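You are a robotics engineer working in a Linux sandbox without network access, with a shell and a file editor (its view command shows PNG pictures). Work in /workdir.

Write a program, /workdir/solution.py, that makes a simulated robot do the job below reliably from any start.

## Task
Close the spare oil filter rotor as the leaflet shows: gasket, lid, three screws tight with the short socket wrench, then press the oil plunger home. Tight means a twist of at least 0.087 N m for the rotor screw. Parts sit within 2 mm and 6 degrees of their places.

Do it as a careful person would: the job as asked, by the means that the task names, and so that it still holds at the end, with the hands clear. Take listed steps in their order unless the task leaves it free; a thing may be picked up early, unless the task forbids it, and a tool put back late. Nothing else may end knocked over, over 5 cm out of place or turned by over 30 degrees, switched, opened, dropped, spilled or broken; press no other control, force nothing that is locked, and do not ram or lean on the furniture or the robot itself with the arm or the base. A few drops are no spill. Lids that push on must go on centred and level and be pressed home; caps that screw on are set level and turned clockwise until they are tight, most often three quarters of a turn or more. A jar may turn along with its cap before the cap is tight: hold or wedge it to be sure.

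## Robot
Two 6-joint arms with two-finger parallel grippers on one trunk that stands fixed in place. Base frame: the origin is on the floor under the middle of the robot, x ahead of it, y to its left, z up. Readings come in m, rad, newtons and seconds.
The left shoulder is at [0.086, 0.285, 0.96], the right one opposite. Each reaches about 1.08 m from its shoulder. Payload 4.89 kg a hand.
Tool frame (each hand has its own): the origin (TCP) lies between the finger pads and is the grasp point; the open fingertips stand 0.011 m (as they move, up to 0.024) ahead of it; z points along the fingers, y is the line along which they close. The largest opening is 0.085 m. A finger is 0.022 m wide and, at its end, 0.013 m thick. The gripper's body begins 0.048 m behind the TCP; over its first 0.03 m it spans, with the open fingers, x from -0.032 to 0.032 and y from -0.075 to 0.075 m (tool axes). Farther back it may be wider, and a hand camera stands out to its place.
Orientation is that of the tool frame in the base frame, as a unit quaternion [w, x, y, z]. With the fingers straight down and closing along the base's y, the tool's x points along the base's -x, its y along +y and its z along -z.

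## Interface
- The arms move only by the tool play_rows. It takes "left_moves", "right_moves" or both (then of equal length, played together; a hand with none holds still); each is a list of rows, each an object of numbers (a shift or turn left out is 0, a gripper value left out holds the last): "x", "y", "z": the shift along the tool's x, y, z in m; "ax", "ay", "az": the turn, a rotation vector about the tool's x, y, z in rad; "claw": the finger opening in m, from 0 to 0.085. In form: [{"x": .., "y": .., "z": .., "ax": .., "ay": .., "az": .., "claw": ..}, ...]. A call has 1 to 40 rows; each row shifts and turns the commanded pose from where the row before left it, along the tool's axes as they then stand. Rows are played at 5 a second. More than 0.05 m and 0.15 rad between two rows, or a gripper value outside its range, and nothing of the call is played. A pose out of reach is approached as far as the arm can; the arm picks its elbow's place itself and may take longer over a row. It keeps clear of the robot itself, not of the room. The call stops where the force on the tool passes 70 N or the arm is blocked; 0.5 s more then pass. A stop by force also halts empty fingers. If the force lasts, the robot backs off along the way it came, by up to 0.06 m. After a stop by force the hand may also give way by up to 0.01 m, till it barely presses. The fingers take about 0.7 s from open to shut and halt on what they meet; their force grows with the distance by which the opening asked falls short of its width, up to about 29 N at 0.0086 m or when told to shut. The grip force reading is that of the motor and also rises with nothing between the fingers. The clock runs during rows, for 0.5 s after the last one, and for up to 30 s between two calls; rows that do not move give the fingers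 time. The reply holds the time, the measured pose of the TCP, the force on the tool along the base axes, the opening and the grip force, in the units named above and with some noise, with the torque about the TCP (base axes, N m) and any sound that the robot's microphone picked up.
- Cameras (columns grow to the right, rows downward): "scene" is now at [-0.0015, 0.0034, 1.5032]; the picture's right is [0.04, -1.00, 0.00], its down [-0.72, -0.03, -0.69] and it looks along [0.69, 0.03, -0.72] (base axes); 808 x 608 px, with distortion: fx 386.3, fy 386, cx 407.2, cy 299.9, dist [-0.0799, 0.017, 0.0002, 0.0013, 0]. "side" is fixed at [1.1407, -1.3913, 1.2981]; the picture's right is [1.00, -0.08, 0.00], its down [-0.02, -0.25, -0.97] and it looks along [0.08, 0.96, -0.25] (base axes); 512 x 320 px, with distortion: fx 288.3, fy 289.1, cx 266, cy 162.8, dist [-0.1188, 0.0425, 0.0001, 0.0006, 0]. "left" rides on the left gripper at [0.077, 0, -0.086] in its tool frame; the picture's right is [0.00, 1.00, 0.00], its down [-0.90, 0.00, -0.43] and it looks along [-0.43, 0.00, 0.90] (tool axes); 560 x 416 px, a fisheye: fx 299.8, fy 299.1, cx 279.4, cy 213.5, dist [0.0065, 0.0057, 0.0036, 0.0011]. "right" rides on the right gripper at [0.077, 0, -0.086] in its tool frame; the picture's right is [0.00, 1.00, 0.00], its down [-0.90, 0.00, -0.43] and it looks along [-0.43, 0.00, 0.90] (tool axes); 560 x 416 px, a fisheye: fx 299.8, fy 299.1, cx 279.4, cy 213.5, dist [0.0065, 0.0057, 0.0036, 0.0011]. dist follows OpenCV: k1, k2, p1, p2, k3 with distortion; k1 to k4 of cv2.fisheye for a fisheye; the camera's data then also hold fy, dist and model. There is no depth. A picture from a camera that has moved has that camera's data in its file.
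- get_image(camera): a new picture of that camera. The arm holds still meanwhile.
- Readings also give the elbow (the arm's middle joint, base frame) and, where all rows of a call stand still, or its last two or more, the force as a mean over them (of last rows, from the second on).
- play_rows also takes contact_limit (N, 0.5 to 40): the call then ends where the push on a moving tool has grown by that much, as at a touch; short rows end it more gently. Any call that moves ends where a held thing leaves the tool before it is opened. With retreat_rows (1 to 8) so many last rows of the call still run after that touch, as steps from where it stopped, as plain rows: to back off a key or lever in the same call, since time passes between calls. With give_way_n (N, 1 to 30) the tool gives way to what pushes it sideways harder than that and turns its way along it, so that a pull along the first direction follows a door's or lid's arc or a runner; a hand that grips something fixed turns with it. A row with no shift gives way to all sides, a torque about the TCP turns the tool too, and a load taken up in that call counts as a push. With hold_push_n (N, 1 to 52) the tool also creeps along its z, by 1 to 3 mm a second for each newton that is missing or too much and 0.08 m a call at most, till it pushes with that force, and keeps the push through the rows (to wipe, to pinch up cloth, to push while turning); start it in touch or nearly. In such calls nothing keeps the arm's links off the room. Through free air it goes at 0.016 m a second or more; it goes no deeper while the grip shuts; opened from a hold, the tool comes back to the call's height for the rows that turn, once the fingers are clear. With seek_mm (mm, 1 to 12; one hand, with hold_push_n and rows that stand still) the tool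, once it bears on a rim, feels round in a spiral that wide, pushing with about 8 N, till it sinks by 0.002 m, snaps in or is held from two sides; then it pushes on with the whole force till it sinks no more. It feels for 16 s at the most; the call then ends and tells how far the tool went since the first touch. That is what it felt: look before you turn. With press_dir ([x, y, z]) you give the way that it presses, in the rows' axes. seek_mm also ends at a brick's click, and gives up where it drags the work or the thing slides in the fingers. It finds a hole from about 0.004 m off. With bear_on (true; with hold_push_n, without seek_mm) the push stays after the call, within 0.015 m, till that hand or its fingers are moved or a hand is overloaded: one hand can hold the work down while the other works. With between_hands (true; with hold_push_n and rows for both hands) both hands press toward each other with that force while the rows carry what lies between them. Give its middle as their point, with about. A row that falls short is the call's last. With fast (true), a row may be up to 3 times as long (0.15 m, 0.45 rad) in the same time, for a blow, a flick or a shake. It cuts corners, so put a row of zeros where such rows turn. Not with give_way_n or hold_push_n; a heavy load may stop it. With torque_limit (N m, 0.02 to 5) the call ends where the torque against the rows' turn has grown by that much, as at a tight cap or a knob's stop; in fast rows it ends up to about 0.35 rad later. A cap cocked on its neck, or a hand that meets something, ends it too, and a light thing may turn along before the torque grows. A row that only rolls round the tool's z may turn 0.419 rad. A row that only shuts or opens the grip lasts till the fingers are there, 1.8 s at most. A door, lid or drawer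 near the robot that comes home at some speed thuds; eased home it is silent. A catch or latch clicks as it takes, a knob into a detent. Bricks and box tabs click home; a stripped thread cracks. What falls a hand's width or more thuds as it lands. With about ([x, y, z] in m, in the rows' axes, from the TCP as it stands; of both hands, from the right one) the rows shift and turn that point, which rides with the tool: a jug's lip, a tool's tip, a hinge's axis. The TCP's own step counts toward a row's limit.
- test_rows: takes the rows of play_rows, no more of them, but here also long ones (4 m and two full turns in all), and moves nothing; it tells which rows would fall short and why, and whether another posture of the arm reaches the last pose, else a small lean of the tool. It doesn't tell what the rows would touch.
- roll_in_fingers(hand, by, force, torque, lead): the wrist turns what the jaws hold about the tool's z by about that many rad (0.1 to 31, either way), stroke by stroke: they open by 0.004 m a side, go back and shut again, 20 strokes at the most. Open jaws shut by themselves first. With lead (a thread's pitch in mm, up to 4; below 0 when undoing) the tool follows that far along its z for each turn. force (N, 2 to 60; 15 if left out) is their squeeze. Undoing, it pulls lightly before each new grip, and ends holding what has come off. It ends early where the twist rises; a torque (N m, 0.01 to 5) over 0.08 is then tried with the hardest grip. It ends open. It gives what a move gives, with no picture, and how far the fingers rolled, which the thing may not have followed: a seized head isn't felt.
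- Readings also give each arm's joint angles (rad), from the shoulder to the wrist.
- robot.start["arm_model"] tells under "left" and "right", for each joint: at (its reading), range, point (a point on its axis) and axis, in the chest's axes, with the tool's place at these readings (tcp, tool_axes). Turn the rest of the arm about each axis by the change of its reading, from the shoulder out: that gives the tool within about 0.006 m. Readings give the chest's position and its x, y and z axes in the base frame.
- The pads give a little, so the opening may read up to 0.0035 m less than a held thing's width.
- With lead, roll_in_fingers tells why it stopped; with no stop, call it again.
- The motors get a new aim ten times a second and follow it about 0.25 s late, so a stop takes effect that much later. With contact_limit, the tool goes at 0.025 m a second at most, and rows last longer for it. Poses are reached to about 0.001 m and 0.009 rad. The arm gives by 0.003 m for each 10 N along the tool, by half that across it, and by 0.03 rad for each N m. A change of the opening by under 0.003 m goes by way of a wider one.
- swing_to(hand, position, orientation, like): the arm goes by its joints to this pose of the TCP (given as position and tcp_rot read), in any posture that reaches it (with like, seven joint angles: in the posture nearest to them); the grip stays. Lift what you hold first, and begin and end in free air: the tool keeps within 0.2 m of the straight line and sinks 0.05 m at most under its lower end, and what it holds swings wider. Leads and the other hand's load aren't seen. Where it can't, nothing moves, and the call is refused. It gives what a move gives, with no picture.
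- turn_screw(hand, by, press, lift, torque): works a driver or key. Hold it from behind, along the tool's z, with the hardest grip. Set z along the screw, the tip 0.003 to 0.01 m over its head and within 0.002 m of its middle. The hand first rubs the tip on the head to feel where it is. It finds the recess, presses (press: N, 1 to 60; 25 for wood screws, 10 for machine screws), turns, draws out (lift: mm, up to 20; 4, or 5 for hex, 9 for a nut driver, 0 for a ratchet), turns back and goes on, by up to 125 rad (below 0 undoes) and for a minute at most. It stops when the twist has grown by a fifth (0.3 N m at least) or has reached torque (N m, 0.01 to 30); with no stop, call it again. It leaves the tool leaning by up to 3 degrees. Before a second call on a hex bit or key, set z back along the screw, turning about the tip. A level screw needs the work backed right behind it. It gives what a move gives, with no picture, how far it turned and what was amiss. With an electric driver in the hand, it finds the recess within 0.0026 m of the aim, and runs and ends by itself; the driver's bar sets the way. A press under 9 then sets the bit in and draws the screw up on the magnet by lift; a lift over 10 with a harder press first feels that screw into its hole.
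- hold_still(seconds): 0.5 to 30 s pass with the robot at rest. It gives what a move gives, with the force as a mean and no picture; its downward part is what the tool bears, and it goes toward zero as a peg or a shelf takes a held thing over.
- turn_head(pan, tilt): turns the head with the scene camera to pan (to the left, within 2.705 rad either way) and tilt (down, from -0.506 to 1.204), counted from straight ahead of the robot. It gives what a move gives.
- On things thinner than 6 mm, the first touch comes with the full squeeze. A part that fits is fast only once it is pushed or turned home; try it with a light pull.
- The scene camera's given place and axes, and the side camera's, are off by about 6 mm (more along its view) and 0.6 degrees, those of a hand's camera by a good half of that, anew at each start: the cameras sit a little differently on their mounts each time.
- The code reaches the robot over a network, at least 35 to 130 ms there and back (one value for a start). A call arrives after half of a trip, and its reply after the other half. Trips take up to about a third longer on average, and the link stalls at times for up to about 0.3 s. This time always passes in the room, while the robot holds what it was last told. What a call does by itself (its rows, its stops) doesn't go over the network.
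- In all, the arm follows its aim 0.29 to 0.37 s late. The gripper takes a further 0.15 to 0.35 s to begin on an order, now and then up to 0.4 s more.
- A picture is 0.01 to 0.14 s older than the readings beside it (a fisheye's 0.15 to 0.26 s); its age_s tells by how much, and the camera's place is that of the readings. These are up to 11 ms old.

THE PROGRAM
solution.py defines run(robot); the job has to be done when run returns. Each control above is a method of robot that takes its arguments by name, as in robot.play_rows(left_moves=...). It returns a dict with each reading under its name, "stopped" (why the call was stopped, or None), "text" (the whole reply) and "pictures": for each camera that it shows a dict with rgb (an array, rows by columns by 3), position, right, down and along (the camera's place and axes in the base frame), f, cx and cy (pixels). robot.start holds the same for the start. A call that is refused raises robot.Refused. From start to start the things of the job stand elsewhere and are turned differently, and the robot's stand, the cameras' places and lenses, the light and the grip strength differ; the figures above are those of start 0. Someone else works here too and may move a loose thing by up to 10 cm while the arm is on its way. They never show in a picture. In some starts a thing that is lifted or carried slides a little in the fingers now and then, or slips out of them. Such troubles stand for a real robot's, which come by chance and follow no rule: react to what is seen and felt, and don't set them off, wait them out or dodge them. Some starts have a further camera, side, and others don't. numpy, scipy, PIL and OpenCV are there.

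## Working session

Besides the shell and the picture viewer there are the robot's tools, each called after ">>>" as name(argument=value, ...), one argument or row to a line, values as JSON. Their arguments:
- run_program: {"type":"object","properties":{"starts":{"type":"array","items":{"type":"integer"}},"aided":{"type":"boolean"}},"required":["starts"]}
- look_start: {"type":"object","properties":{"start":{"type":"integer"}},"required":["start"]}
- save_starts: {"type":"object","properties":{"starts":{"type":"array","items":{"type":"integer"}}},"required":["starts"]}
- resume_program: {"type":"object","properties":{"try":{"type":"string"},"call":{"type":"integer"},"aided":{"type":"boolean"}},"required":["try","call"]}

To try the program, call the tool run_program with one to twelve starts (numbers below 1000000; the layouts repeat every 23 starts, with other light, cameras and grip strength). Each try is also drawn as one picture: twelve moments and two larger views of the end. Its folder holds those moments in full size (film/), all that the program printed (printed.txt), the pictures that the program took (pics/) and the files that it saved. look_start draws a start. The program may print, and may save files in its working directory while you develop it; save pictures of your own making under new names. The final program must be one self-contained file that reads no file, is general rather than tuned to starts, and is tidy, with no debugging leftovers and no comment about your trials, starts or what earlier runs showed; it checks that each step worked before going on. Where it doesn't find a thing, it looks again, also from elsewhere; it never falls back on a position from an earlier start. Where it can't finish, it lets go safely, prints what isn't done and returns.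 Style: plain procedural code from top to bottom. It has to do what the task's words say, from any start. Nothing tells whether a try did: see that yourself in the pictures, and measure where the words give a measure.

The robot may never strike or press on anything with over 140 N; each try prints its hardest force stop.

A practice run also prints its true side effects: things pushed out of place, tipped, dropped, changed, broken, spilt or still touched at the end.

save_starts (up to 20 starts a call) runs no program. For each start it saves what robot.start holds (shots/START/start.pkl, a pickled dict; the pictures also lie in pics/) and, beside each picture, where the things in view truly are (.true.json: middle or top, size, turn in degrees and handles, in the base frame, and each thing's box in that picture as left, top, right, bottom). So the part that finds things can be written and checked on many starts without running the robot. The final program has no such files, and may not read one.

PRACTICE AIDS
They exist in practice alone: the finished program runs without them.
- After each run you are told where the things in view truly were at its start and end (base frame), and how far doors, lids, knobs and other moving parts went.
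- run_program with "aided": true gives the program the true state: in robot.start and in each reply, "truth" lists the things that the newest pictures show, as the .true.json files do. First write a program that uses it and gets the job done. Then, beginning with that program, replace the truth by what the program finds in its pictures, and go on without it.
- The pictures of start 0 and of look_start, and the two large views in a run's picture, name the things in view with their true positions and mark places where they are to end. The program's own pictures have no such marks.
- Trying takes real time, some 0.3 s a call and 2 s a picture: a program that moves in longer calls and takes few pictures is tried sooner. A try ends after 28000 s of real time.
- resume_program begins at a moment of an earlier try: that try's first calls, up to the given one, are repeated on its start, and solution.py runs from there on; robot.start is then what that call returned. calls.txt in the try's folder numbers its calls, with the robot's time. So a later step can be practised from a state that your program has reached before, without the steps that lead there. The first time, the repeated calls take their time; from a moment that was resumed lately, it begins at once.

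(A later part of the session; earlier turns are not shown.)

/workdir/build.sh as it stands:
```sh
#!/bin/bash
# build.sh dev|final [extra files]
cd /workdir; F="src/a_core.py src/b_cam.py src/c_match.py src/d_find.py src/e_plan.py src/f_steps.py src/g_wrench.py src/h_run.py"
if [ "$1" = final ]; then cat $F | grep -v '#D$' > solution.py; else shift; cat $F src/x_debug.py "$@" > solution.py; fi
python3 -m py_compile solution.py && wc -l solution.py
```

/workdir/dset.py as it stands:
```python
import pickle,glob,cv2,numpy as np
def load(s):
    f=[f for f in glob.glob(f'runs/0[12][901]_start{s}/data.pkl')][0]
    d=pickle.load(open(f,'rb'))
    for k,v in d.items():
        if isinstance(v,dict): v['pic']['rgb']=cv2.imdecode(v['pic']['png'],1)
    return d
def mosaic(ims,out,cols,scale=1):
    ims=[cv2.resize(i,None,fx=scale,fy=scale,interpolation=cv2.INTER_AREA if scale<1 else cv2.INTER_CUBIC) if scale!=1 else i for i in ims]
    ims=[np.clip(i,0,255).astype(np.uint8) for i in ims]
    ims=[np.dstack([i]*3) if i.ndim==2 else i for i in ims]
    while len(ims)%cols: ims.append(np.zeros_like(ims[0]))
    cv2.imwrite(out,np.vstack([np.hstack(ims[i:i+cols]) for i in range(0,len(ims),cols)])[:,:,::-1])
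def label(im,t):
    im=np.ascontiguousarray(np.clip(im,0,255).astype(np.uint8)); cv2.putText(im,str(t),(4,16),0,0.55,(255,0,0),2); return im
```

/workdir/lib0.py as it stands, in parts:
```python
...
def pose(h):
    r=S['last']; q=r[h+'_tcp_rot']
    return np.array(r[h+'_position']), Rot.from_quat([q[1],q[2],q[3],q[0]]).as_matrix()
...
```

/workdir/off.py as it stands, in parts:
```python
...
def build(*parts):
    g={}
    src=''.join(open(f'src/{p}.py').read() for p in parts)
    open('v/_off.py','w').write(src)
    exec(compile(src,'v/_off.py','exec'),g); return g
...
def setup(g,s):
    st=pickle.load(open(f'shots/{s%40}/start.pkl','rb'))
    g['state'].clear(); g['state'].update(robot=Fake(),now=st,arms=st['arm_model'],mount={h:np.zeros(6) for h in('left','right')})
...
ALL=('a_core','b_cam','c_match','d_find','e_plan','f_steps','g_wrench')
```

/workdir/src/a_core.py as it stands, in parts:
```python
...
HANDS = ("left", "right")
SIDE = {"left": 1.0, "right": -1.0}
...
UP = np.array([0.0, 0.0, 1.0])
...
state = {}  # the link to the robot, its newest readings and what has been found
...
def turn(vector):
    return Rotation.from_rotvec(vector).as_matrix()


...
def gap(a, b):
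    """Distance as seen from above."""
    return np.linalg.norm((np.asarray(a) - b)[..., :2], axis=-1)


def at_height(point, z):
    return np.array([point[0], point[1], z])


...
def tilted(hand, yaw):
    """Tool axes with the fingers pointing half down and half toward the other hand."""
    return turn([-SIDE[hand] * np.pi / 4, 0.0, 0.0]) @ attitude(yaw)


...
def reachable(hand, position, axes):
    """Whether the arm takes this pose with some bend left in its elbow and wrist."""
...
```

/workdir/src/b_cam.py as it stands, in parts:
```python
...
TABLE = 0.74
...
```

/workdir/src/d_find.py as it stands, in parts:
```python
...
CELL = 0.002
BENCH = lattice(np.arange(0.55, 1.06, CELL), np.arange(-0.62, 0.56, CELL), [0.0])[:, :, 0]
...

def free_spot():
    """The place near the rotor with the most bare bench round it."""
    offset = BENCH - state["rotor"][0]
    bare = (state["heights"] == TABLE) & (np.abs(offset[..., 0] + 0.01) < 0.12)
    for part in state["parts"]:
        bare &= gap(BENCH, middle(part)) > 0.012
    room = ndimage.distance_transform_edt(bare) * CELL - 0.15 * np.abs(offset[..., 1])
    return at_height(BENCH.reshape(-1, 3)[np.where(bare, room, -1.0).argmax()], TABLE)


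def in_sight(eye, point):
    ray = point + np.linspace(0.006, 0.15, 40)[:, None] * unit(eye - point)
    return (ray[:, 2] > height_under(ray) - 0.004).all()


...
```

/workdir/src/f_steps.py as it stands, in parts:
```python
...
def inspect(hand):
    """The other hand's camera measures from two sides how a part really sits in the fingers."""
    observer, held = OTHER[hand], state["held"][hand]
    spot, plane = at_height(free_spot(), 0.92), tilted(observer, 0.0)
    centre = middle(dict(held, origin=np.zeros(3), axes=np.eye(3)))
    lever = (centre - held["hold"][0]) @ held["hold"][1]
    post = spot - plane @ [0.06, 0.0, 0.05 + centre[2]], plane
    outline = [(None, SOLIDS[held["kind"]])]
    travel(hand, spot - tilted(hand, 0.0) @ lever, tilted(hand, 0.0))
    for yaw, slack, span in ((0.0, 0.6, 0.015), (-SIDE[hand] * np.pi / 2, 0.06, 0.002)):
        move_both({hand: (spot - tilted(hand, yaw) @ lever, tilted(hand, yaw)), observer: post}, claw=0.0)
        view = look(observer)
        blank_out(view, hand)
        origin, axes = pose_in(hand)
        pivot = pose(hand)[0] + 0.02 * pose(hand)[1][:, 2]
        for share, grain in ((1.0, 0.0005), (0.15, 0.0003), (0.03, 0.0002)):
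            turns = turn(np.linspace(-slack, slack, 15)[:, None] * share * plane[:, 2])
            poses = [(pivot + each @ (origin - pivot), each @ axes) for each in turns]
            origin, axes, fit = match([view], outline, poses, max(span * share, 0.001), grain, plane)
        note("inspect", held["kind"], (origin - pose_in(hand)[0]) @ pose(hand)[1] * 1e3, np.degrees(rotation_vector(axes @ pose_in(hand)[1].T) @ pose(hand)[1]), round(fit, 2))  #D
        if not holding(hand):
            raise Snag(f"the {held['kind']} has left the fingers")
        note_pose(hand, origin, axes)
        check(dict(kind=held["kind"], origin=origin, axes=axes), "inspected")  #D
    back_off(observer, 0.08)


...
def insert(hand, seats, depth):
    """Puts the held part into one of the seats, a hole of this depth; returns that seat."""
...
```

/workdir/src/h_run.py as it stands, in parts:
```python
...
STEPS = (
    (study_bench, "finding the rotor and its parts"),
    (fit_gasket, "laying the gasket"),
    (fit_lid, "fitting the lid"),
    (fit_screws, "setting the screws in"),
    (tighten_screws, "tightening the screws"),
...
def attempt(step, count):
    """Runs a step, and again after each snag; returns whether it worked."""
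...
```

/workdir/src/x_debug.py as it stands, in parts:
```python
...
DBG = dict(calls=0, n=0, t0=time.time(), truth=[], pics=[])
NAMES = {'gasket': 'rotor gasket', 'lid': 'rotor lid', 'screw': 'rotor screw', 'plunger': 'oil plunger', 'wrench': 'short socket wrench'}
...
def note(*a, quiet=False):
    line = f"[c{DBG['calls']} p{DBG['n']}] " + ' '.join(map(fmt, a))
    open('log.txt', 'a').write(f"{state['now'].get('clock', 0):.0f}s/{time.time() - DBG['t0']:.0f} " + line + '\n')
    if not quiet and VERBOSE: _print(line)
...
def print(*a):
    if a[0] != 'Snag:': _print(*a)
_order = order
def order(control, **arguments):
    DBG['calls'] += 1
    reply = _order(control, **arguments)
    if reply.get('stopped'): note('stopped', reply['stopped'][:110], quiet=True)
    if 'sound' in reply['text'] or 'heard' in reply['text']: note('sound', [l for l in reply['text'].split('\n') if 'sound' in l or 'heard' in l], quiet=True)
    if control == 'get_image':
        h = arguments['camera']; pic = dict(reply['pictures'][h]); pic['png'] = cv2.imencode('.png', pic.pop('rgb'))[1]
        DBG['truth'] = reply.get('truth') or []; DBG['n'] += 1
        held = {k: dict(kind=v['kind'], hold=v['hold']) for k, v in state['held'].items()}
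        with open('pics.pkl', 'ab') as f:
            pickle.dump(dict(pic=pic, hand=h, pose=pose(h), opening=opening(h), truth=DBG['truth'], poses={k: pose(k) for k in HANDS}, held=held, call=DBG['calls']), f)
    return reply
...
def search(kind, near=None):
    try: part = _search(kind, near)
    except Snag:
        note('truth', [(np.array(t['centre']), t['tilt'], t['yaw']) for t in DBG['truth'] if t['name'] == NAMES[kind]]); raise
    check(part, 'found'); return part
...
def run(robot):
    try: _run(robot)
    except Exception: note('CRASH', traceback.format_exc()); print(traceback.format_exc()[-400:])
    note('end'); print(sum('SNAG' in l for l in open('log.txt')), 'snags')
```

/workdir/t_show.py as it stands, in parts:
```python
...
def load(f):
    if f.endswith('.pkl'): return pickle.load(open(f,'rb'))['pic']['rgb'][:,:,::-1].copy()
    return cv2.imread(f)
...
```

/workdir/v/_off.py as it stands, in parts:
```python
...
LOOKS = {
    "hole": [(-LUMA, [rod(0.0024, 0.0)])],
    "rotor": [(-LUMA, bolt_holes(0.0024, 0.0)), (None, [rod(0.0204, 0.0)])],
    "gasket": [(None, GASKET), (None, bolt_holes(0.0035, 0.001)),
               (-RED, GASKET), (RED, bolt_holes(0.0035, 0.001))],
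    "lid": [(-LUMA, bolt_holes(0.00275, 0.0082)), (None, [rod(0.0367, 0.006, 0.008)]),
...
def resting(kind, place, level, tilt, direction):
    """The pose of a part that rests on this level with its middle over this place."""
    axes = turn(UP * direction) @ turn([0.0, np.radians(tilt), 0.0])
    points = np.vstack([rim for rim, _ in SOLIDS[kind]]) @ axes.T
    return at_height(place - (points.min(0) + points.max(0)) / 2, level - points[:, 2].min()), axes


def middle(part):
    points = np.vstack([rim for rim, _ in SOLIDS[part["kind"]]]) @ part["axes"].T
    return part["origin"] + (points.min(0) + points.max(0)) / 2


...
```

```bash
cd /workdir && cat > t22.py <<'EOF'
from off import *
import sys,traceback
np.set_printoptions(precision=3,suppress=True,linewidth=200)
g=build(*ALL,'h_run'); LOG=[]
for n in ('note','check','snapshot','dump'): g[n]=lambda *a,**k: LOG.append(a)
globals().update({k:v for k,v in g.items() if not k.startswith('__')})
ST={**pickle.load(open('v/study0.pkl','rb')),**pickle.load(open('v/study1.pkl','rb'))}
class Mock:
    class Refused(Exception): pass
    def __init__(s): s.t=0; s.bad=[]; s.strokes=0
    def hold_still(s,seconds): s.t+=seconds+.5; return dict(stopped=None)
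    def play_rows(s,**k):
        out=dict(stopped=None)
        for h in HANDS:
            rows=k.get(h+'_moves')
            if rows is None: continue
            assert 1<=len(rows)<=40,len(rows)
            p,R=pose(h)
            for r in rows:
                d=np.array([r.get(a,0) for a in 'xyz']); w=np.array([r.get('a'+a,0) for a in 'xyz'])
                assert np.linalg.norm(d)<=0.05 and (np.linalg.norm(w)<=0.15 or set(r)=={'az'} and abs(w[2])<0.419),r
                p=p+R@d; R=R@turn(w)
                if 'claw' in r:
                    fr=sys._getframe(3); out[h+'_gripper_width']=fr.f_locals['width'] if fr.f_code.co_name=='grasp' and r['claw']<fr.f_locals['width'] else r['claw']
            q=Rotation.from_matrix(R).as_quat(); out[h+'_position']=p; out[h+'_tcp_rot']=[q[3],*q[:3]]
            if not reachable(h,p,R): s.bad.append((h[0],[f.name for f in traceback.extract_stack()][-6:-3],p.round(2).tolist()))
            out[h+'_wrist_torque']=np.array([0,0,0.2])
        s.t+=0.2*len(rows)+0.7
        if 'torque_limit' in k: out['stopped']='torque'
        if sys._getframe(4).f_code.co_name=='fit_plunger' and k.get('contact_limit')==4.0: out['stopped']='touch'; out[h+'_position']=p+0.004*UP
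        return out
g['look']=lambda h:dict(hand=h); g['blank_out']=lambda *a:None
g['match']=lambda views,layers,poses,*a:(*poses[len(poses)//2 if len(poses)>9 else 0],0.3 if layers is LOOKS['hole'] else 0.6)
g['fit_disc']=lambda views,kind,place,span,axes,h=0:(place,axes,0.6)
g['views_around']=lambda p:[]
for s in map(int,sys.argv[2:]) if len(sys.argv)>2 else range(23):
    setup(g,s); state.update(ST[s],held={},robot=Mock()); state['now']=dict(state['now']); state['last seen']={}; t=time.time()
    for p in state['parts']:
        p['views']=[]
        if sys.argv[1]=='lie' and p['kind'] in('screw','plunger'):
            p['origin'],p['axes']=resting(p['kind'],middle(p),p['origin'][2],np.random.choice([70,101]) if p['kind']=='screw' else 90,np.random.rand()*7)
    res=[attempt(step,1) for step,_ in STEPS[1:]]+[attempt(clear_away,1)]
    print(s,''.join('+' if r else '-' for r in res),round(state['robot'].t),round(time.time()-t,1),(free_spot()-state['rotor'][0])[:2],state['robot'].bad[:2],len(state['robot'].bad))
EOF
python3 t22.py up 2>&1 | cut -c1-230
```

```text
Traceback (most recent call last):
  File "/workdir/t22.py", line 42, in <module>
    res=[attempt(step,1) for step,_ in STEPS[1:]]+[attempt(clear_away,1)]
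         ~~~~~~~^^^^^^^^
  File "v/_off.py", line 1411, in attempt
    step()
    ~~~~^^
  File "v/_off.py", line 1198, in fit_gasket
    hand = pick_up("gasket", seats)
  File "v/_off.py", line 1026, in pick_up
    travel(hand, position - 0.03 * axes[:, 2], axes, claw=grip_of(part)[0])
    ~~~~~~^^^^^^^^^^^^^^^^^^^^^^^^^^^^^^^^^^^^^^^^^^^^^^^^^^^^^^^^^^^^^^^^^
  File "v/_off.py", line 231, in travel
    move(hand, position, axes)
    ~~~~^^^^^^^^^^^^^^^^^^^^^^
  File "v/_off.py", line 183, in move
    move_both({hand: (position, axes)}, claw)
    ~~~~~~~~~^^^^^^^^^^^^^^^^^^^^^^^^^^^^^^^^
  File "v/_off.py", line 177, in move_both
    reply = order("play_rows", **{key: rows[first:first + 40] for key, rows in moves.items()})
  File "v/_off.py", line 79, in order
    reply = getattr(state["robot"], control)(**arguments)
  File "/workdir/t22.py", line 28, in play_rows
    s.t+=0.2*len(rows)+0.7
             ~~~^^^^^^
TypeError: object of type 'NoneType' has no len()
```

```bash
cd /workdir && sed -i 's/s.t+=0.2\*len(rows)+0.7/s.t+=0.2*len(k.get("left_moves") or k["right_moves"])+0.7; h="left" if "left_moves" in k else "right"/' t22.py && python3 t22.py up 2>&1 | cut -c1-230
```

```text
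Snag: a screw did not get tight
0 +++-+++ 330 7.3 [-0.011  0.327] [('r', ['inspect', 'travel', 'move'], [0.72, 0.36, 0.96]), ('r', ['attempt', 'tighten_screws', 'inspect'], [0.72, 0.36, 0.96])] 18
Snag: a screw did not get tight
1 +++-+++ 335 5.2 [-0.011  0.326] [('r', ['inspect', 'travel', 'move'], [0.77, 0.36, 0.96]), ('r', ['attempt', 'tighten_screws', 'inspect'], [0.77, 0.36, 0.96])] 23
Snag: a screw did not get tight
2 +++-+++ 336 8.7 [-0.011  0.327] [] 0
Snag: a screw did not get tight
3 +++-+++ 338 8.3 [-0.011  0.327] [] 0
Snag: a screw did not get tight
4 +++-+++ 335 7.6 [-0.012  0.326] [] 0
Snag: a screw did not get tight
5 +++-+++ 332 7.3 [-0.011  0.327] [] 0
Snag: a screw did not get tight
6 +++-+++ 336 7.7 [-0.012  0.326] [] 0
Snag: a screw did not get tight
7 +++-+++ 332 6.8 [-0.012  0.327] [] 0
Snag: a screw did not get tight
8 +++-+++ 334 5.9 [-0.011  0.327] [] 0
Snag: a screw did not get tight
9 +++-+++ 334 7.0 [-0.01   0.327] [('r', ['inspect', 'travel', 'move'], [0.77, 0.31, 0.96]), ('r', ['attempt', 'tighten_screws', 'inspect'], [0.77, 0.31, 0.96])] 18
Snag: a screw did not get tight
10 +++-+++ 344 9.3 [-0.011  0.327] [('r', ['inspect', 'travel', 'move'], [0.72, 0.41, 0.96]), ('r', ['attempt', 'tighten_screws', 'inspect'], [0.72, 0.41, 0.96])] 18
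Snag: a screw did not get tight
11 +++-+++ 334 7.9 [-0.019  0.317] [] 0
Snag: a screw did not get tight
12 +++-+++ 337 8.5 [-0.011  0.327] [('r', ['inspect', 'travel', 'move'], [0.77, 0.36, 0.96]), ('r', ['attempt', 'tighten_screws', 'inspect'], [0.77, 0.36, 0.96])] 25
Snag: a screw did not get tight
13 +++-+++ 332 7.1 [-0.011  0.327] [('r', ['inspect', 'travel', 'move'], [0.77, 0.36, 0.96]), ('r', ['attempt', 'tighten_screws', 'inspect'], [0.77, 0.36, 0.96])] 23
Snag: a screw did not get tight
14 +++-+++ 333 7.5 [-0.01   0.326] [] 0
Snag: a screw did not get tight
15 +++-+++ 332 7.7 [-0.012  0.328] [] 0
Snag: a screw did not get tight
16 +++-+++ 339 8.4 [-0.011  0.327] [('r', ['inspect', 'travel', 'move'], [0.77, 0.41, 0.96]), ('r', ['attempt', 'tighten_screws', 'inspect'], [0.77, 0.41, 0.96])] 23
Snag: a screw did not get tight
17 +++-+++ 328 8.7 [-0.011  0.327] [] 0
Snag: a screw did not get tight
18 +++-+++ 332 7.0 [-0.012  0.337] [('r', ['inspect', 'travel', 'move'], [0.77, 0.32, 0.96]), ('r', ['attempt', 'tighten_screws', 'inspect'], [0.77, 0.32, 0.96])] 18
Snag: a screw did not get tight
19 +++-+++ 335 6.6 [-0.01   0.326] [] 0
Snag: a screw did not get tight
20 +++-+++ 333 7.4 [-0.012  0.326] [] 0
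Snag: a screw did not get tight
21 +++-+++ 334 7.5 [-0.011  0.327] [] 0
Snag: a screw did not get tight
22 +++-+++ 333 6.4 [-0.011  0.327] [] 0
```

```bash
cd /workdir && python3 - <<'EOF'
s=open('src/d_find.py').read()
s=s.replace('''(state["heights"] == TABLE) & (np.abs(offset[..., 0] + 0.01) < 0.12)''','''(state["heights"] == TABLE) & (np.abs(offset[..., :2] + 0.01) < [0.12, 0.22]).all(-1)''')
open('src/d_find.py','w').write(s)
s=open('t22.py').read()
s=s.replace("        if 'torque_limit' in k:","        if k.get('hold_push_n')==6 and len(k[h+'_moves'])==5: out[h+'_position']=p-0.008*UP\n        if 'torque_limit' in k:")
open('t22.py','w').write(s)
EOF
(python3 t22.py up 2>&1 | cut -c1-200 > v/o0.txt &  python3 t22.py lie 2>&1 | cut -c1-200 > v/o1.txt; wait); cat v/o0.txt v/o1.txt
```

```text
0 +++++++ 302 7.1 [0.037 0.125] [('r', ['run_down', 'draw_tight', 'spin'], [0.76, 0.07, 0.92]), ('r', ['run_down', 'draw_tight', 'spin'], [0.72, 0.09, 0.92])] 3
1 +++++++ 307 4.6 [0.037 0.126] [('r', ['run_down', 'draw_tight', 'spin'], [0.81, 0.07, 0.92]), ('r', ['run_down', 'back_off', 'move'], [0.81, 0.07, 0.94])] 4
2 +++++++ 308 8.5 [0.037 0.127] [('r', ['run_down', 'draw_tight', 'spin'], [0.76, 0.07, 0.92]), ('r', ['run_down', 'draw_tight', 'spin'], [0.72, 0.04, 0.92])] 3
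3 +++++++ 313 8.2 [0.037 0.127] [('r', ['run_down', 'draw_tight', 'spin'], [0.76, -0.03, 0.92]), ('r', ['run_down', 'draw_tight', 'spin'], [0.72, -0.0, 0.92])] 3
4 +++++++ 307 7.4 [0.036 0.126] [('r', ['run_down', 'draw_tight', 'spin'], [0.76, 0.07, 0.92]), ('r', ['run_down', 'draw_tight', 'spin'], [0.72, 0.09, 0.92])] 3
5 +++++++ 304 7.1 [0.037 0.127] [('r', ['run_down', 'draw_tight', 'spin'], [0.76, 0.07, 0.92]), ('r', ['run_down', 'draw_tight', 'spin'], [0.72, 0.09, 0.92])] 3
6 +++++++ 310 7.5 [0.036 0.126] [('r', ['run_down', 'draw_tight', 'spin'], [0.76, 0.02, 0.92]), ('r', ['run_down', 'draw_tight', 'spin'], [0.72, 0.04, 0.92])] 3
7 +++++++ 306 6.6 [0.036 0.127] [('r', ['run_down', 'draw_tight', 'spin'], [0.76, -0.08, 0.92]), ('r', ['run_down', 'draw_tight', 'spin'], [0.72, -0.06, 0.92])] 3
8 +++++++ 309 5.8 [0.037 0.127] [('r', ['run_down', 'draw_tight', 'spin'], [0.76, -0.03, 0.92]), ('r', ['run_down', 'draw_tight', 'spin'], [0.72, -0.01, 0.92])] 3
9 +++++++ 308 6.8 [0.038 0.127] [('r', ['run_down', 'draw_tight', 'spin'], [0.81, 0.02, 0.92]), ('r', ['run_down', 'draw_tight', 'spin'], [0.77, 0.04, 0.92])] 3
10 +++++++ 316 8.8 [0.037 0.127] [('r', ['run_down', 'draw_tight', 'spin'], [0.76, 0.12, 0.92]), ('r', ['run_down', 'draw_tight', 'spin'], [0.72, 0.14, 0.92])] 3
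11 +++++++ 306 7.6 [0.037 0.127] [('r', ['run_down', 'draw_tight', 'spin'], [0.76, 0.07, 0.92]), ('r', ['run_down', 'draw_tight', 'spin'], [0.72, 0.05, 0.92])] 3
12 +++++++ 309 7.9 [0.037 0.129] [('r', ['run_down', 'draw_tight', 'spin'], [0.81, 0.07, 0.92]), ('r', ['run_down', 'draw_tight', 'spin'], [0.77, 0.05, 0.92])] 5
13 +++++++ 304 6.4 [0.037 0.127] [('r', ['run_down', 'draw_tight', 'spin'], [0.81, 0.07, 0.92]), ('r', ['run_down', 'draw_tight', 'spin'], [0.77, 0.05, 0.92])] 3
14 +++++++ 305 7.4 [0.038 0.126] [('r', ['run_down', 'draw_tight', 'spin'], [0.76, 0.07, 0.92]), ('r', ['run_down', 'draw_tight', 'spin'], [0.72, 0.09, 0.92])] 3
15 +++++++ 306 7.4 [0.034 0.126] [('r', ['run_down', 'draw_tight', 'spin'], [0.76, -0.08, 0.92]), ('r', ['run_down', 'draw_tight', 'spin'], [0.72, -0.06, 0.92])] 3
16 +++++++ 310 7.4 [0.037 0.127] [('r', ['run_down', 'draw_tight', 'spin'], [0.8, 0.11, 0.92]), ('r', ['run_down', 'draw_tight', 'spin'], [0.77, 0.14, 0.92])] 3
17 +++++++ 302 8.4 [0.037 0.127] [('r', ['run_down', 'draw_tight', 'spin'], [0.76, -0.03, 0.92]), ('r', ['run_down', 'draw_tight', 'spin'], [0.72, -0.01, 0.92])] 3
18 +++++++ 306 6.8 [0.036 0.127] [('r', ['run_down', 'draw_tight', 'spin'], [0.81, 0.02, 0.92]), ('r', ['run_down', 'draw_tight', 'spin'], [0.77, 0.04, 0.92])] 3
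19 +++++++ 307 6.4 [0.038 0.128] [('r', ['run_down', 'draw_tight', 'spin'], [0.76, 0.07, 0.92]), ('r', ['run_down', 'draw_tight', 'spin'], [0.72, 0.09, 0.92])] 3
20 +++++++ 307 7.2 [0.032 0.122] [('r', ['run_down', 'draw_tight', 'spin'], [0.76, -0.03, 0.92]), ('r', ['run_down', 'draw_tight', 'spin'], [0.72, -0.01, 0.92])] 3
21 +++++++ 307 7.4 [0.037 0.127] [('r', ['run_down', 'draw_tight', 'spin'], [0.76, 0.02, 0.92]), ('r', ['run_down', 'draw_tight', 'spin'], [0.72, 0.04, 0.92])] 3
22 +++++++ 307 6.3 [0.037 0.127] [('r', ['run_down', 'draw_tight', 'spin'], [0.76, -0.08, 0.92]), ('r', ['run_down', 'draw_tight', 'spin'], [0.72, -0.11, 0.92])] 3
Snag: the screw is out of reach
0 ++-++++ 338 1.6 [0.037 0.125] [('r', ['run_down', 'draw_tight', 'spin'], [0.76, 0.07, 0.92]), ('r', ['run_down', 'draw_tight', 'spin'], [0.72, 0.09, 0.92])] 2
Snag: the screw is out of reach
1 ++-++++ 341 1.6 [0.037 0.126] [('r', ['pick_up', 'hand_over', 'inspect'], [0.88, 0.16, 0.96]), ('r', ['pick_up', 'hand_over', 'inspect'], [0.88, 0.16, 0.96])] 10
Snag: the screw is out of reach
2 ++-++++ 335 1.6 [0.037 0.127] [('r', ['run_down', 'draw_tight', 'spin'], [0.76, 0.07, 0.92]), ('r', ['run_down', 'draw_tight', 'spin'], [0.72, 0.04, 0.92])] 2
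Snag: the screw is out of reach
3 ++-++++ 336 1.6 [0.037 0.127] [('r', ['run_down', 'draw_tight', 'spin'], [0.76, -0.03, 0.92]), ('r', ['run_down', 'draw_tight', 'spin'], [0.72, -0.0, 0.92])] 2
4 +++++++ 423 2.1 [0.036 0.126] [('r', ['run_down', 'draw_tight', 'spin'], [0.76, 0.07, 0.92]), ('r', ['run_down', 'draw_tight', 'spin'], [0.72, 0.09, 0.92])] 3
5 +++++++ 429 2.1 [0.037 0.127] [('r', ['run_down', 'draw_tight', 'spin'], [0.76, 0.07, 0.92]), ('r', ['run_down', 'draw_tight', 'spin'], [0.72, 0.09, 0.92])] 3
Snag: the screw is out of reach
Snag: the plunger is out of reach
6 ++-++-+ 268 1.2 [0.036 0.126] [('r', ['run_down', 'draw_tight', 'spin'], [0.76, 0.02, 0.92]), ('r', ['run_down', 'draw_tight', 'spin'], [0.72, 0.04, 0.92])] 2
Snag: the screw is out of reach
7 ++-++++ 246 1.2 [0.032 0.123] [('r', ['run_down', 'draw_tight', 'spin'], [0.76, -0.08, 0.92])] 1
8 +++++++ 425 2.0 [0.037 0.127] [('r', ['run_down', 'draw_tight', 'spin'], [0.76, -0.03, 0.92]), ('r', ['run_down', 'draw_tight', 'spin'], [0.72, -0.01, 0.92])] 3
Snag: the screw is out of reach
9 ++-++++ 337 1.7 [0.038 0.127] [('r', ['run_down', 'draw_tight', 'spin'], [0.81, 0.02, 0.92]), ('r', ['run_down', 'draw_tight', 'spin'], [0.77, 0.04, 0.92])] 2
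Snag: the screw is out of reach
Snag: the plunger is out of reach
10 ++-++-+ 185 0.9 [0.037 0.127] [('r', ['run_down', 'draw_tight', 'spin'], [0.76, 0.12, 0.92])] 1
Snag: the screw is out of reach
11 ++-++++ 332 1.6 [0.037 0.127] [('r', ['run_down', 'draw_tight', 'spin'], [0.76, 0.07, 0.92]), ('r', ['run_down', 'draw_tight', 'spin'], [0.72, 0.05, 0.92])] 2
Snag: the plunger is out of reach
12 +++++-+ 368 1.9 [0.037 0.129] [('r', ['pick_up', 'hand_over', 'inspect'], [0.88, 0.16, 0.96]), ('r', ['pick_up', 'hand_over', 'inspect'], [0.88, 0.16, 0.96])] 17
Snag: the plunger is out of reach
13 +++++-+ 370 2.0 [0.037 0.127] [('r', ['pick_up', 'hand_over', 'inspect'], [0.88, 0.16, 0.96]), ('r', ['pick_up', 'hand_over', 'inspect'], [0.88, 0.16, 0.96])] 14
Snag: the screw is out of reach
Snag: the plunger is out of reach
14 ++-++-+ 273 1.2 [0.038 0.126] [('r', ['run_down', 'draw_tight', 'spin'], [0.76, 0.07, 0.92]), ('r', ['run_down', 'draw_tight', 'spin'], [0.72, 0.09, 0.92])] 2
15 +++++++ 425 2.1 [0.034 0.126] [('r', ['run_down', 'draw_tight', 'spin'], [0.76, -0.08, 0.92]), ('r', ['run_down', 'draw_tight', 'spin'], [0.72, -0.06, 0.92])] 3
Snag: the screw is out of reach
16 ++-++++ 259 1.6 [0.037 0.127] [('r', ['pick_up', 'hand_over', 'inspect'], [0.88, 0.22, 0.96]), ('r', ['pick_up', 'hand_over', 'inspect'], [0.88, 0.22, 0.96])] 12
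Snag: the screw is out of reach
Snag: the plunger is out of reach
17 ++-++-+ 269 1.3 [0.037 0.127] [('r', ['run_down', 'draw_tight', 'spin'], [0.76, -0.03, 0.92]), ('r', ['run_down', 'draw_tight', 'spin'], [0.72, -0.01, 0.92])] 2
Snag: the screw is out of reach
18 ++-++++ 335 1.7 [0.036 0.127] [('r', ['run_down', 'draw_tight', 'spin'], [0.81, 0.02, 0.92]), ('r', ['run_down', 'draw_tight', 'spin'], [0.77, 0.04, 0.92])] 2
Snag: the screw is out of reach
19 ++-++++ 341 1.6 [0.038 0.128] [('r', ['run_down', 'draw_tight', 'spin'], [0.76, 0.07, 0.92]), ('r', ['run_down', 'draw_tight', 'spin'], [0.72, 0.09, 0.92])] 2
Snag: the screw is out of reach
Snag: the plunger is out of reach
20 ++-++-+ 181 0.9 [0.032 0.122] [('r', ['run_down', 'draw_tight', 'spin'], [0.76, -0.03, 0.92])] 1
Snag: the screw is out of reach
Snag: the plunger is out of reach
21 ++-++-+ 182 0.9 [0.037 0.127] [('r', ['run_down', 'draw_tight', 'spin'], [0.76, 0.02, 0.92])] 1
Snag: the screw is out of reach
22 ++-++++ 338 1.6 [0.037 0.127] [('r', ['run_down', 'draw_tight', 'spin'], [0.76, -0.08, 0.92]), ('r', ['run_down', 'draw_tight', 'spin'], [0.72, -0.11, 0.92])] 2
```

```bash
cd /workdir && python3 - <<'EOF'
s=open('src/f_steps.py').read()
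s=s.replace("at_height(free_spot(), 0.92), tilted(observer, 0.0)","at_height(free_spot(), 0.92), tilted(observer, SIDE[observer] * np.pi / 2)")
s=s.replace("[0.06, 0.0, 0.05 + centre[2]]","[0.055, 0.0, 0.05 + centre[2]]")
open('src/f_steps.py','w').write(s)
s=open('t22.py').read()
s=s.replace("if not reachable(h,p,R):","if not reachable(h,p,R) and 'draw_tight' not in [f.name for f in traceback.extract_stack()]:")
open('t22.py','w').write(s)
EOF
python3 - <<'EOF'
import sys; sys.path.insert(0,'/workdir')
import os; os.chdir('/workdir')
from off import *
g=build(*ALL); print(g['tilted']('right',-np.pi/2).round(2).T, g['tilted']('left',np.pi/2).round(2).T)
EOF
(python3 t22.py up 0 1 9 12 16 22 2>&1 | cut -c1-250 > v/o0.txt &  python3 t22.py lie 1 12 13 16 9 18 7 2>&1 | cut -c1-250 > v/o1.txt; wait); cat v/o0.txt v/o1.txt
```

```text
[[-0.    0.71  0.71]
 [ 1.    0.    0.  ]
 [ 0.    0.71 -0.71]] [[-0.   -0.71  0.71]
 [-1.    0.   -0.  ]
 [ 0.   -0.71 -0.71]]
0 +++++++ 304 7.1 [0.037 0.125] [] 0
1 +++++++ 309 4.7 [0.037 0.126] [('r', ['run_down', 'back_off', 'move'], [0.81, 0.07, 0.94])] 1
9 +++++++ 310 6.6 [0.038 0.127] [] 0
12 +++++++ 311 7.7 [0.037 0.129] [('l', ['pick_up', 'travel', 'move'], [0.88, 0.01, 0.81]), ('l', ['pick_up', 'grasp', 'move'], [0.88, 0.01, 0.8])] 2
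16 +++++++ 312 7.2 [0.037 0.127] [] 0
22 +++++++ 309 6.3 [0.037 0.127] [] 0
1 +++++++ 437 2.1 [0.037 0.126] [('r', ['pick_up', 'hand_over', 'move'], [0.82, 0.16, 1.01]), ('r', ['hand_over', 'grasp', 'move'], [0.82, 0.17, 0.97])] 6
Snag: the screw is out of reach
Snag: the plunger is out of reach
12 ++-++-+ 284 1.3 [0.037 0.129] [] 0
Snag: the screw is out of reach
13 ++-++++ 340 1.7 [0.037 0.127] [] 0
Snag: the screw is out of reach
Snag: the plunger is out of reach
16 ++-++-+ 104 0.5 [0.037 0.139] [] 0
Snag: the plunger is out of reach
9 +++++-+ 372 1.8 [0.038 0.127] [] 0
Snag: the screw is out of reach
18 ++-++++ 167 0.8 [0.036 0.127] [] 0
Snag: the screw is out of reach
7 ++-++++ 353 1.5 [0.036 0.127] [] 0
```

```bash
cd /workdir && python3 - <<'EOF'
s=open('src/f_steps.py').read()
s=s.replace("spot, plane = at_height(free_spot(), 0.92), tilted(","spot, plane = at_height(free_spot(HANDS), 0.92), tilted(")
open('src/f_steps.py','w').write(s)
s=open('src/h_run.py').read()
s=s.replace("free_spot()","free_spot([hand])")
open('src/h_run.py','w').write(s)
s=open('src/d_find.py').read()
a=s.index('def free_spot'); b=s.index('def in_sight')
s=s[:a]+'''def free_spot(hands):
    """The place near the rotor, in easy reach of these hands, with the most bare bench round it."""
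    offset = BENCH - state["rotor"][0]
    bare = (state["heights"] == TABLE) & (np.abs(offset[..., :2] + 0.01) < [0.12, 0.22]).all(-1)
    for part in state["parts"]:
        bare &= gap(BENCH, middle(part)) > 0.012
    room = ndimage.distance_transform_edt(bare) * CELL
    for hand in hands:
        room *= gap(BENCH, state["arms"][hand]["point"][0]) < 0.77 + 0.03 * len(hands)
    return at_height(BENCH.reshape(-1, 3)[room.argmax()], TABLE)


'''+s[b:]
open('src/d_find.py','w').write(s)
s=open('src/x_debug.py').read()
s=s.replace("if t['name'] == NAMES[kind]]); raise","if t['name'] == NAMES[kind]]); raise Quit('lost ' + kind)")
s=s.replace("_order = order\n","class Quit(Exception): pass\nLIMIT = 1350\n_order = order\n").replace("    DBG['calls'] += 1\n","    DBG['calls'] += 1\n    if state['now'].get('clock', 0) > LIMIT: raise Quit('time')\n")
s=s.replace("    except Exception: note('CRASH'","    except Quit as q: note('QUIT', str(q)); print('QUIT', q)\n    except Exception: note('CRASH'")
open('src/x_debug.py','w').write(s)
s=open('t22.py').read()
s=s.replace("(free_spot()-state['rotor'][0])[:2]","[(free_spot(h)-state['rotor'][0])[:2].round(2).tolist() for h in (HANDS,['left'],['right'])]")
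open('t22.py','w').write(s)
EOF
(python3 t22.py up 0 1 9 12 16 22 2>&1 | cut -c1-250 > v/o0.txt &  python3 t22.py lie 1 12 13 16 9 18 7 10 0 2>&1 | cut -c1-250 > v/o1.txt; wait); cat v/o0.txt; grep -v Snag v/o1.txt; ./build.sh dev
```

```text
0 +++++++ 304 7.2 [[0.01, -0.11], [0.04, 0.13], [0.02, -0.12]] [] 0
1 +++++++ 309 4.6 [[-0.09, -0.06], [0.04, 0.13], [0.0, -0.15]] [('r', ['run_down', 'back_off', 'move'], [0.81, 0.07, 0.94])] 1
9 +++++++ 310 6.7 [[-0.09, 0.07], [0.03, 0.14], [0.01, -0.13]] [] 0
12 +++++++ 311 7.9 [[-0.09, -0.06], [0.04, 0.13], [0.0, -0.15]] [('l', ['pick_up', 'travel', 'move'], [0.88, 0.01, 0.81]), ('l', ['pick_up', 'grasp', 'move'], [0.88, 0.01, 0.8])] 2
16 +++++++ 312 7.2 [[-0.09, -0.06], [0.04, 0.13], [-0.01, -0.19]] [] 0
22 +++++++ 309 6.3 [[0.02, 0.11], [0.04, 0.14], [0.01, -0.12]] [] 0
1 +++++++ 444 2.1 [[-0.09, -0.06], [0.04, 0.13], [0.0, -0.15]] [('r', ['run_down', 'back_off', 'move'], [0.81, 0.07, 0.94])] 1
12 ++-++-+ 193 0.9 [[-0.09, -0.06], [0.04, 0.13], [-0.09, -0.06]] [] 0
13 ++-++++ 340 1.7 [[-0.09, -0.06], [0.04, 0.13], [0.0, -0.15]] [] 0
16 ++-++++ 356 1.9 [[-0.09, -0.06], [0.04, 0.13], [-0.01, -0.19]] [] 0
9 +++++-+ 380 1.8 [[-0.09, 0.07], [0.03, 0.14], [-0.01, -0.19]] [] 0
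18 ++-++++ 260 1.3 [[-0.09, 0.07], [0.03, 0.14], [0.01, -0.13]] [] 0
7 ++-++++ 351 1.6 [[0.02, 0.11], [0.04, 0.14], [0.02, -0.12]] [] 0
10 ++-++++ 171 0.8 [[0.0, -0.14], [0.04, 0.13], [0.0, -0.14]] [] 0
0 ++-++++ 345 1.6 [[0.01, -0.11], [0.04, 0.13], [0.02, -0.12]] [] 0
1508 solution.py
```

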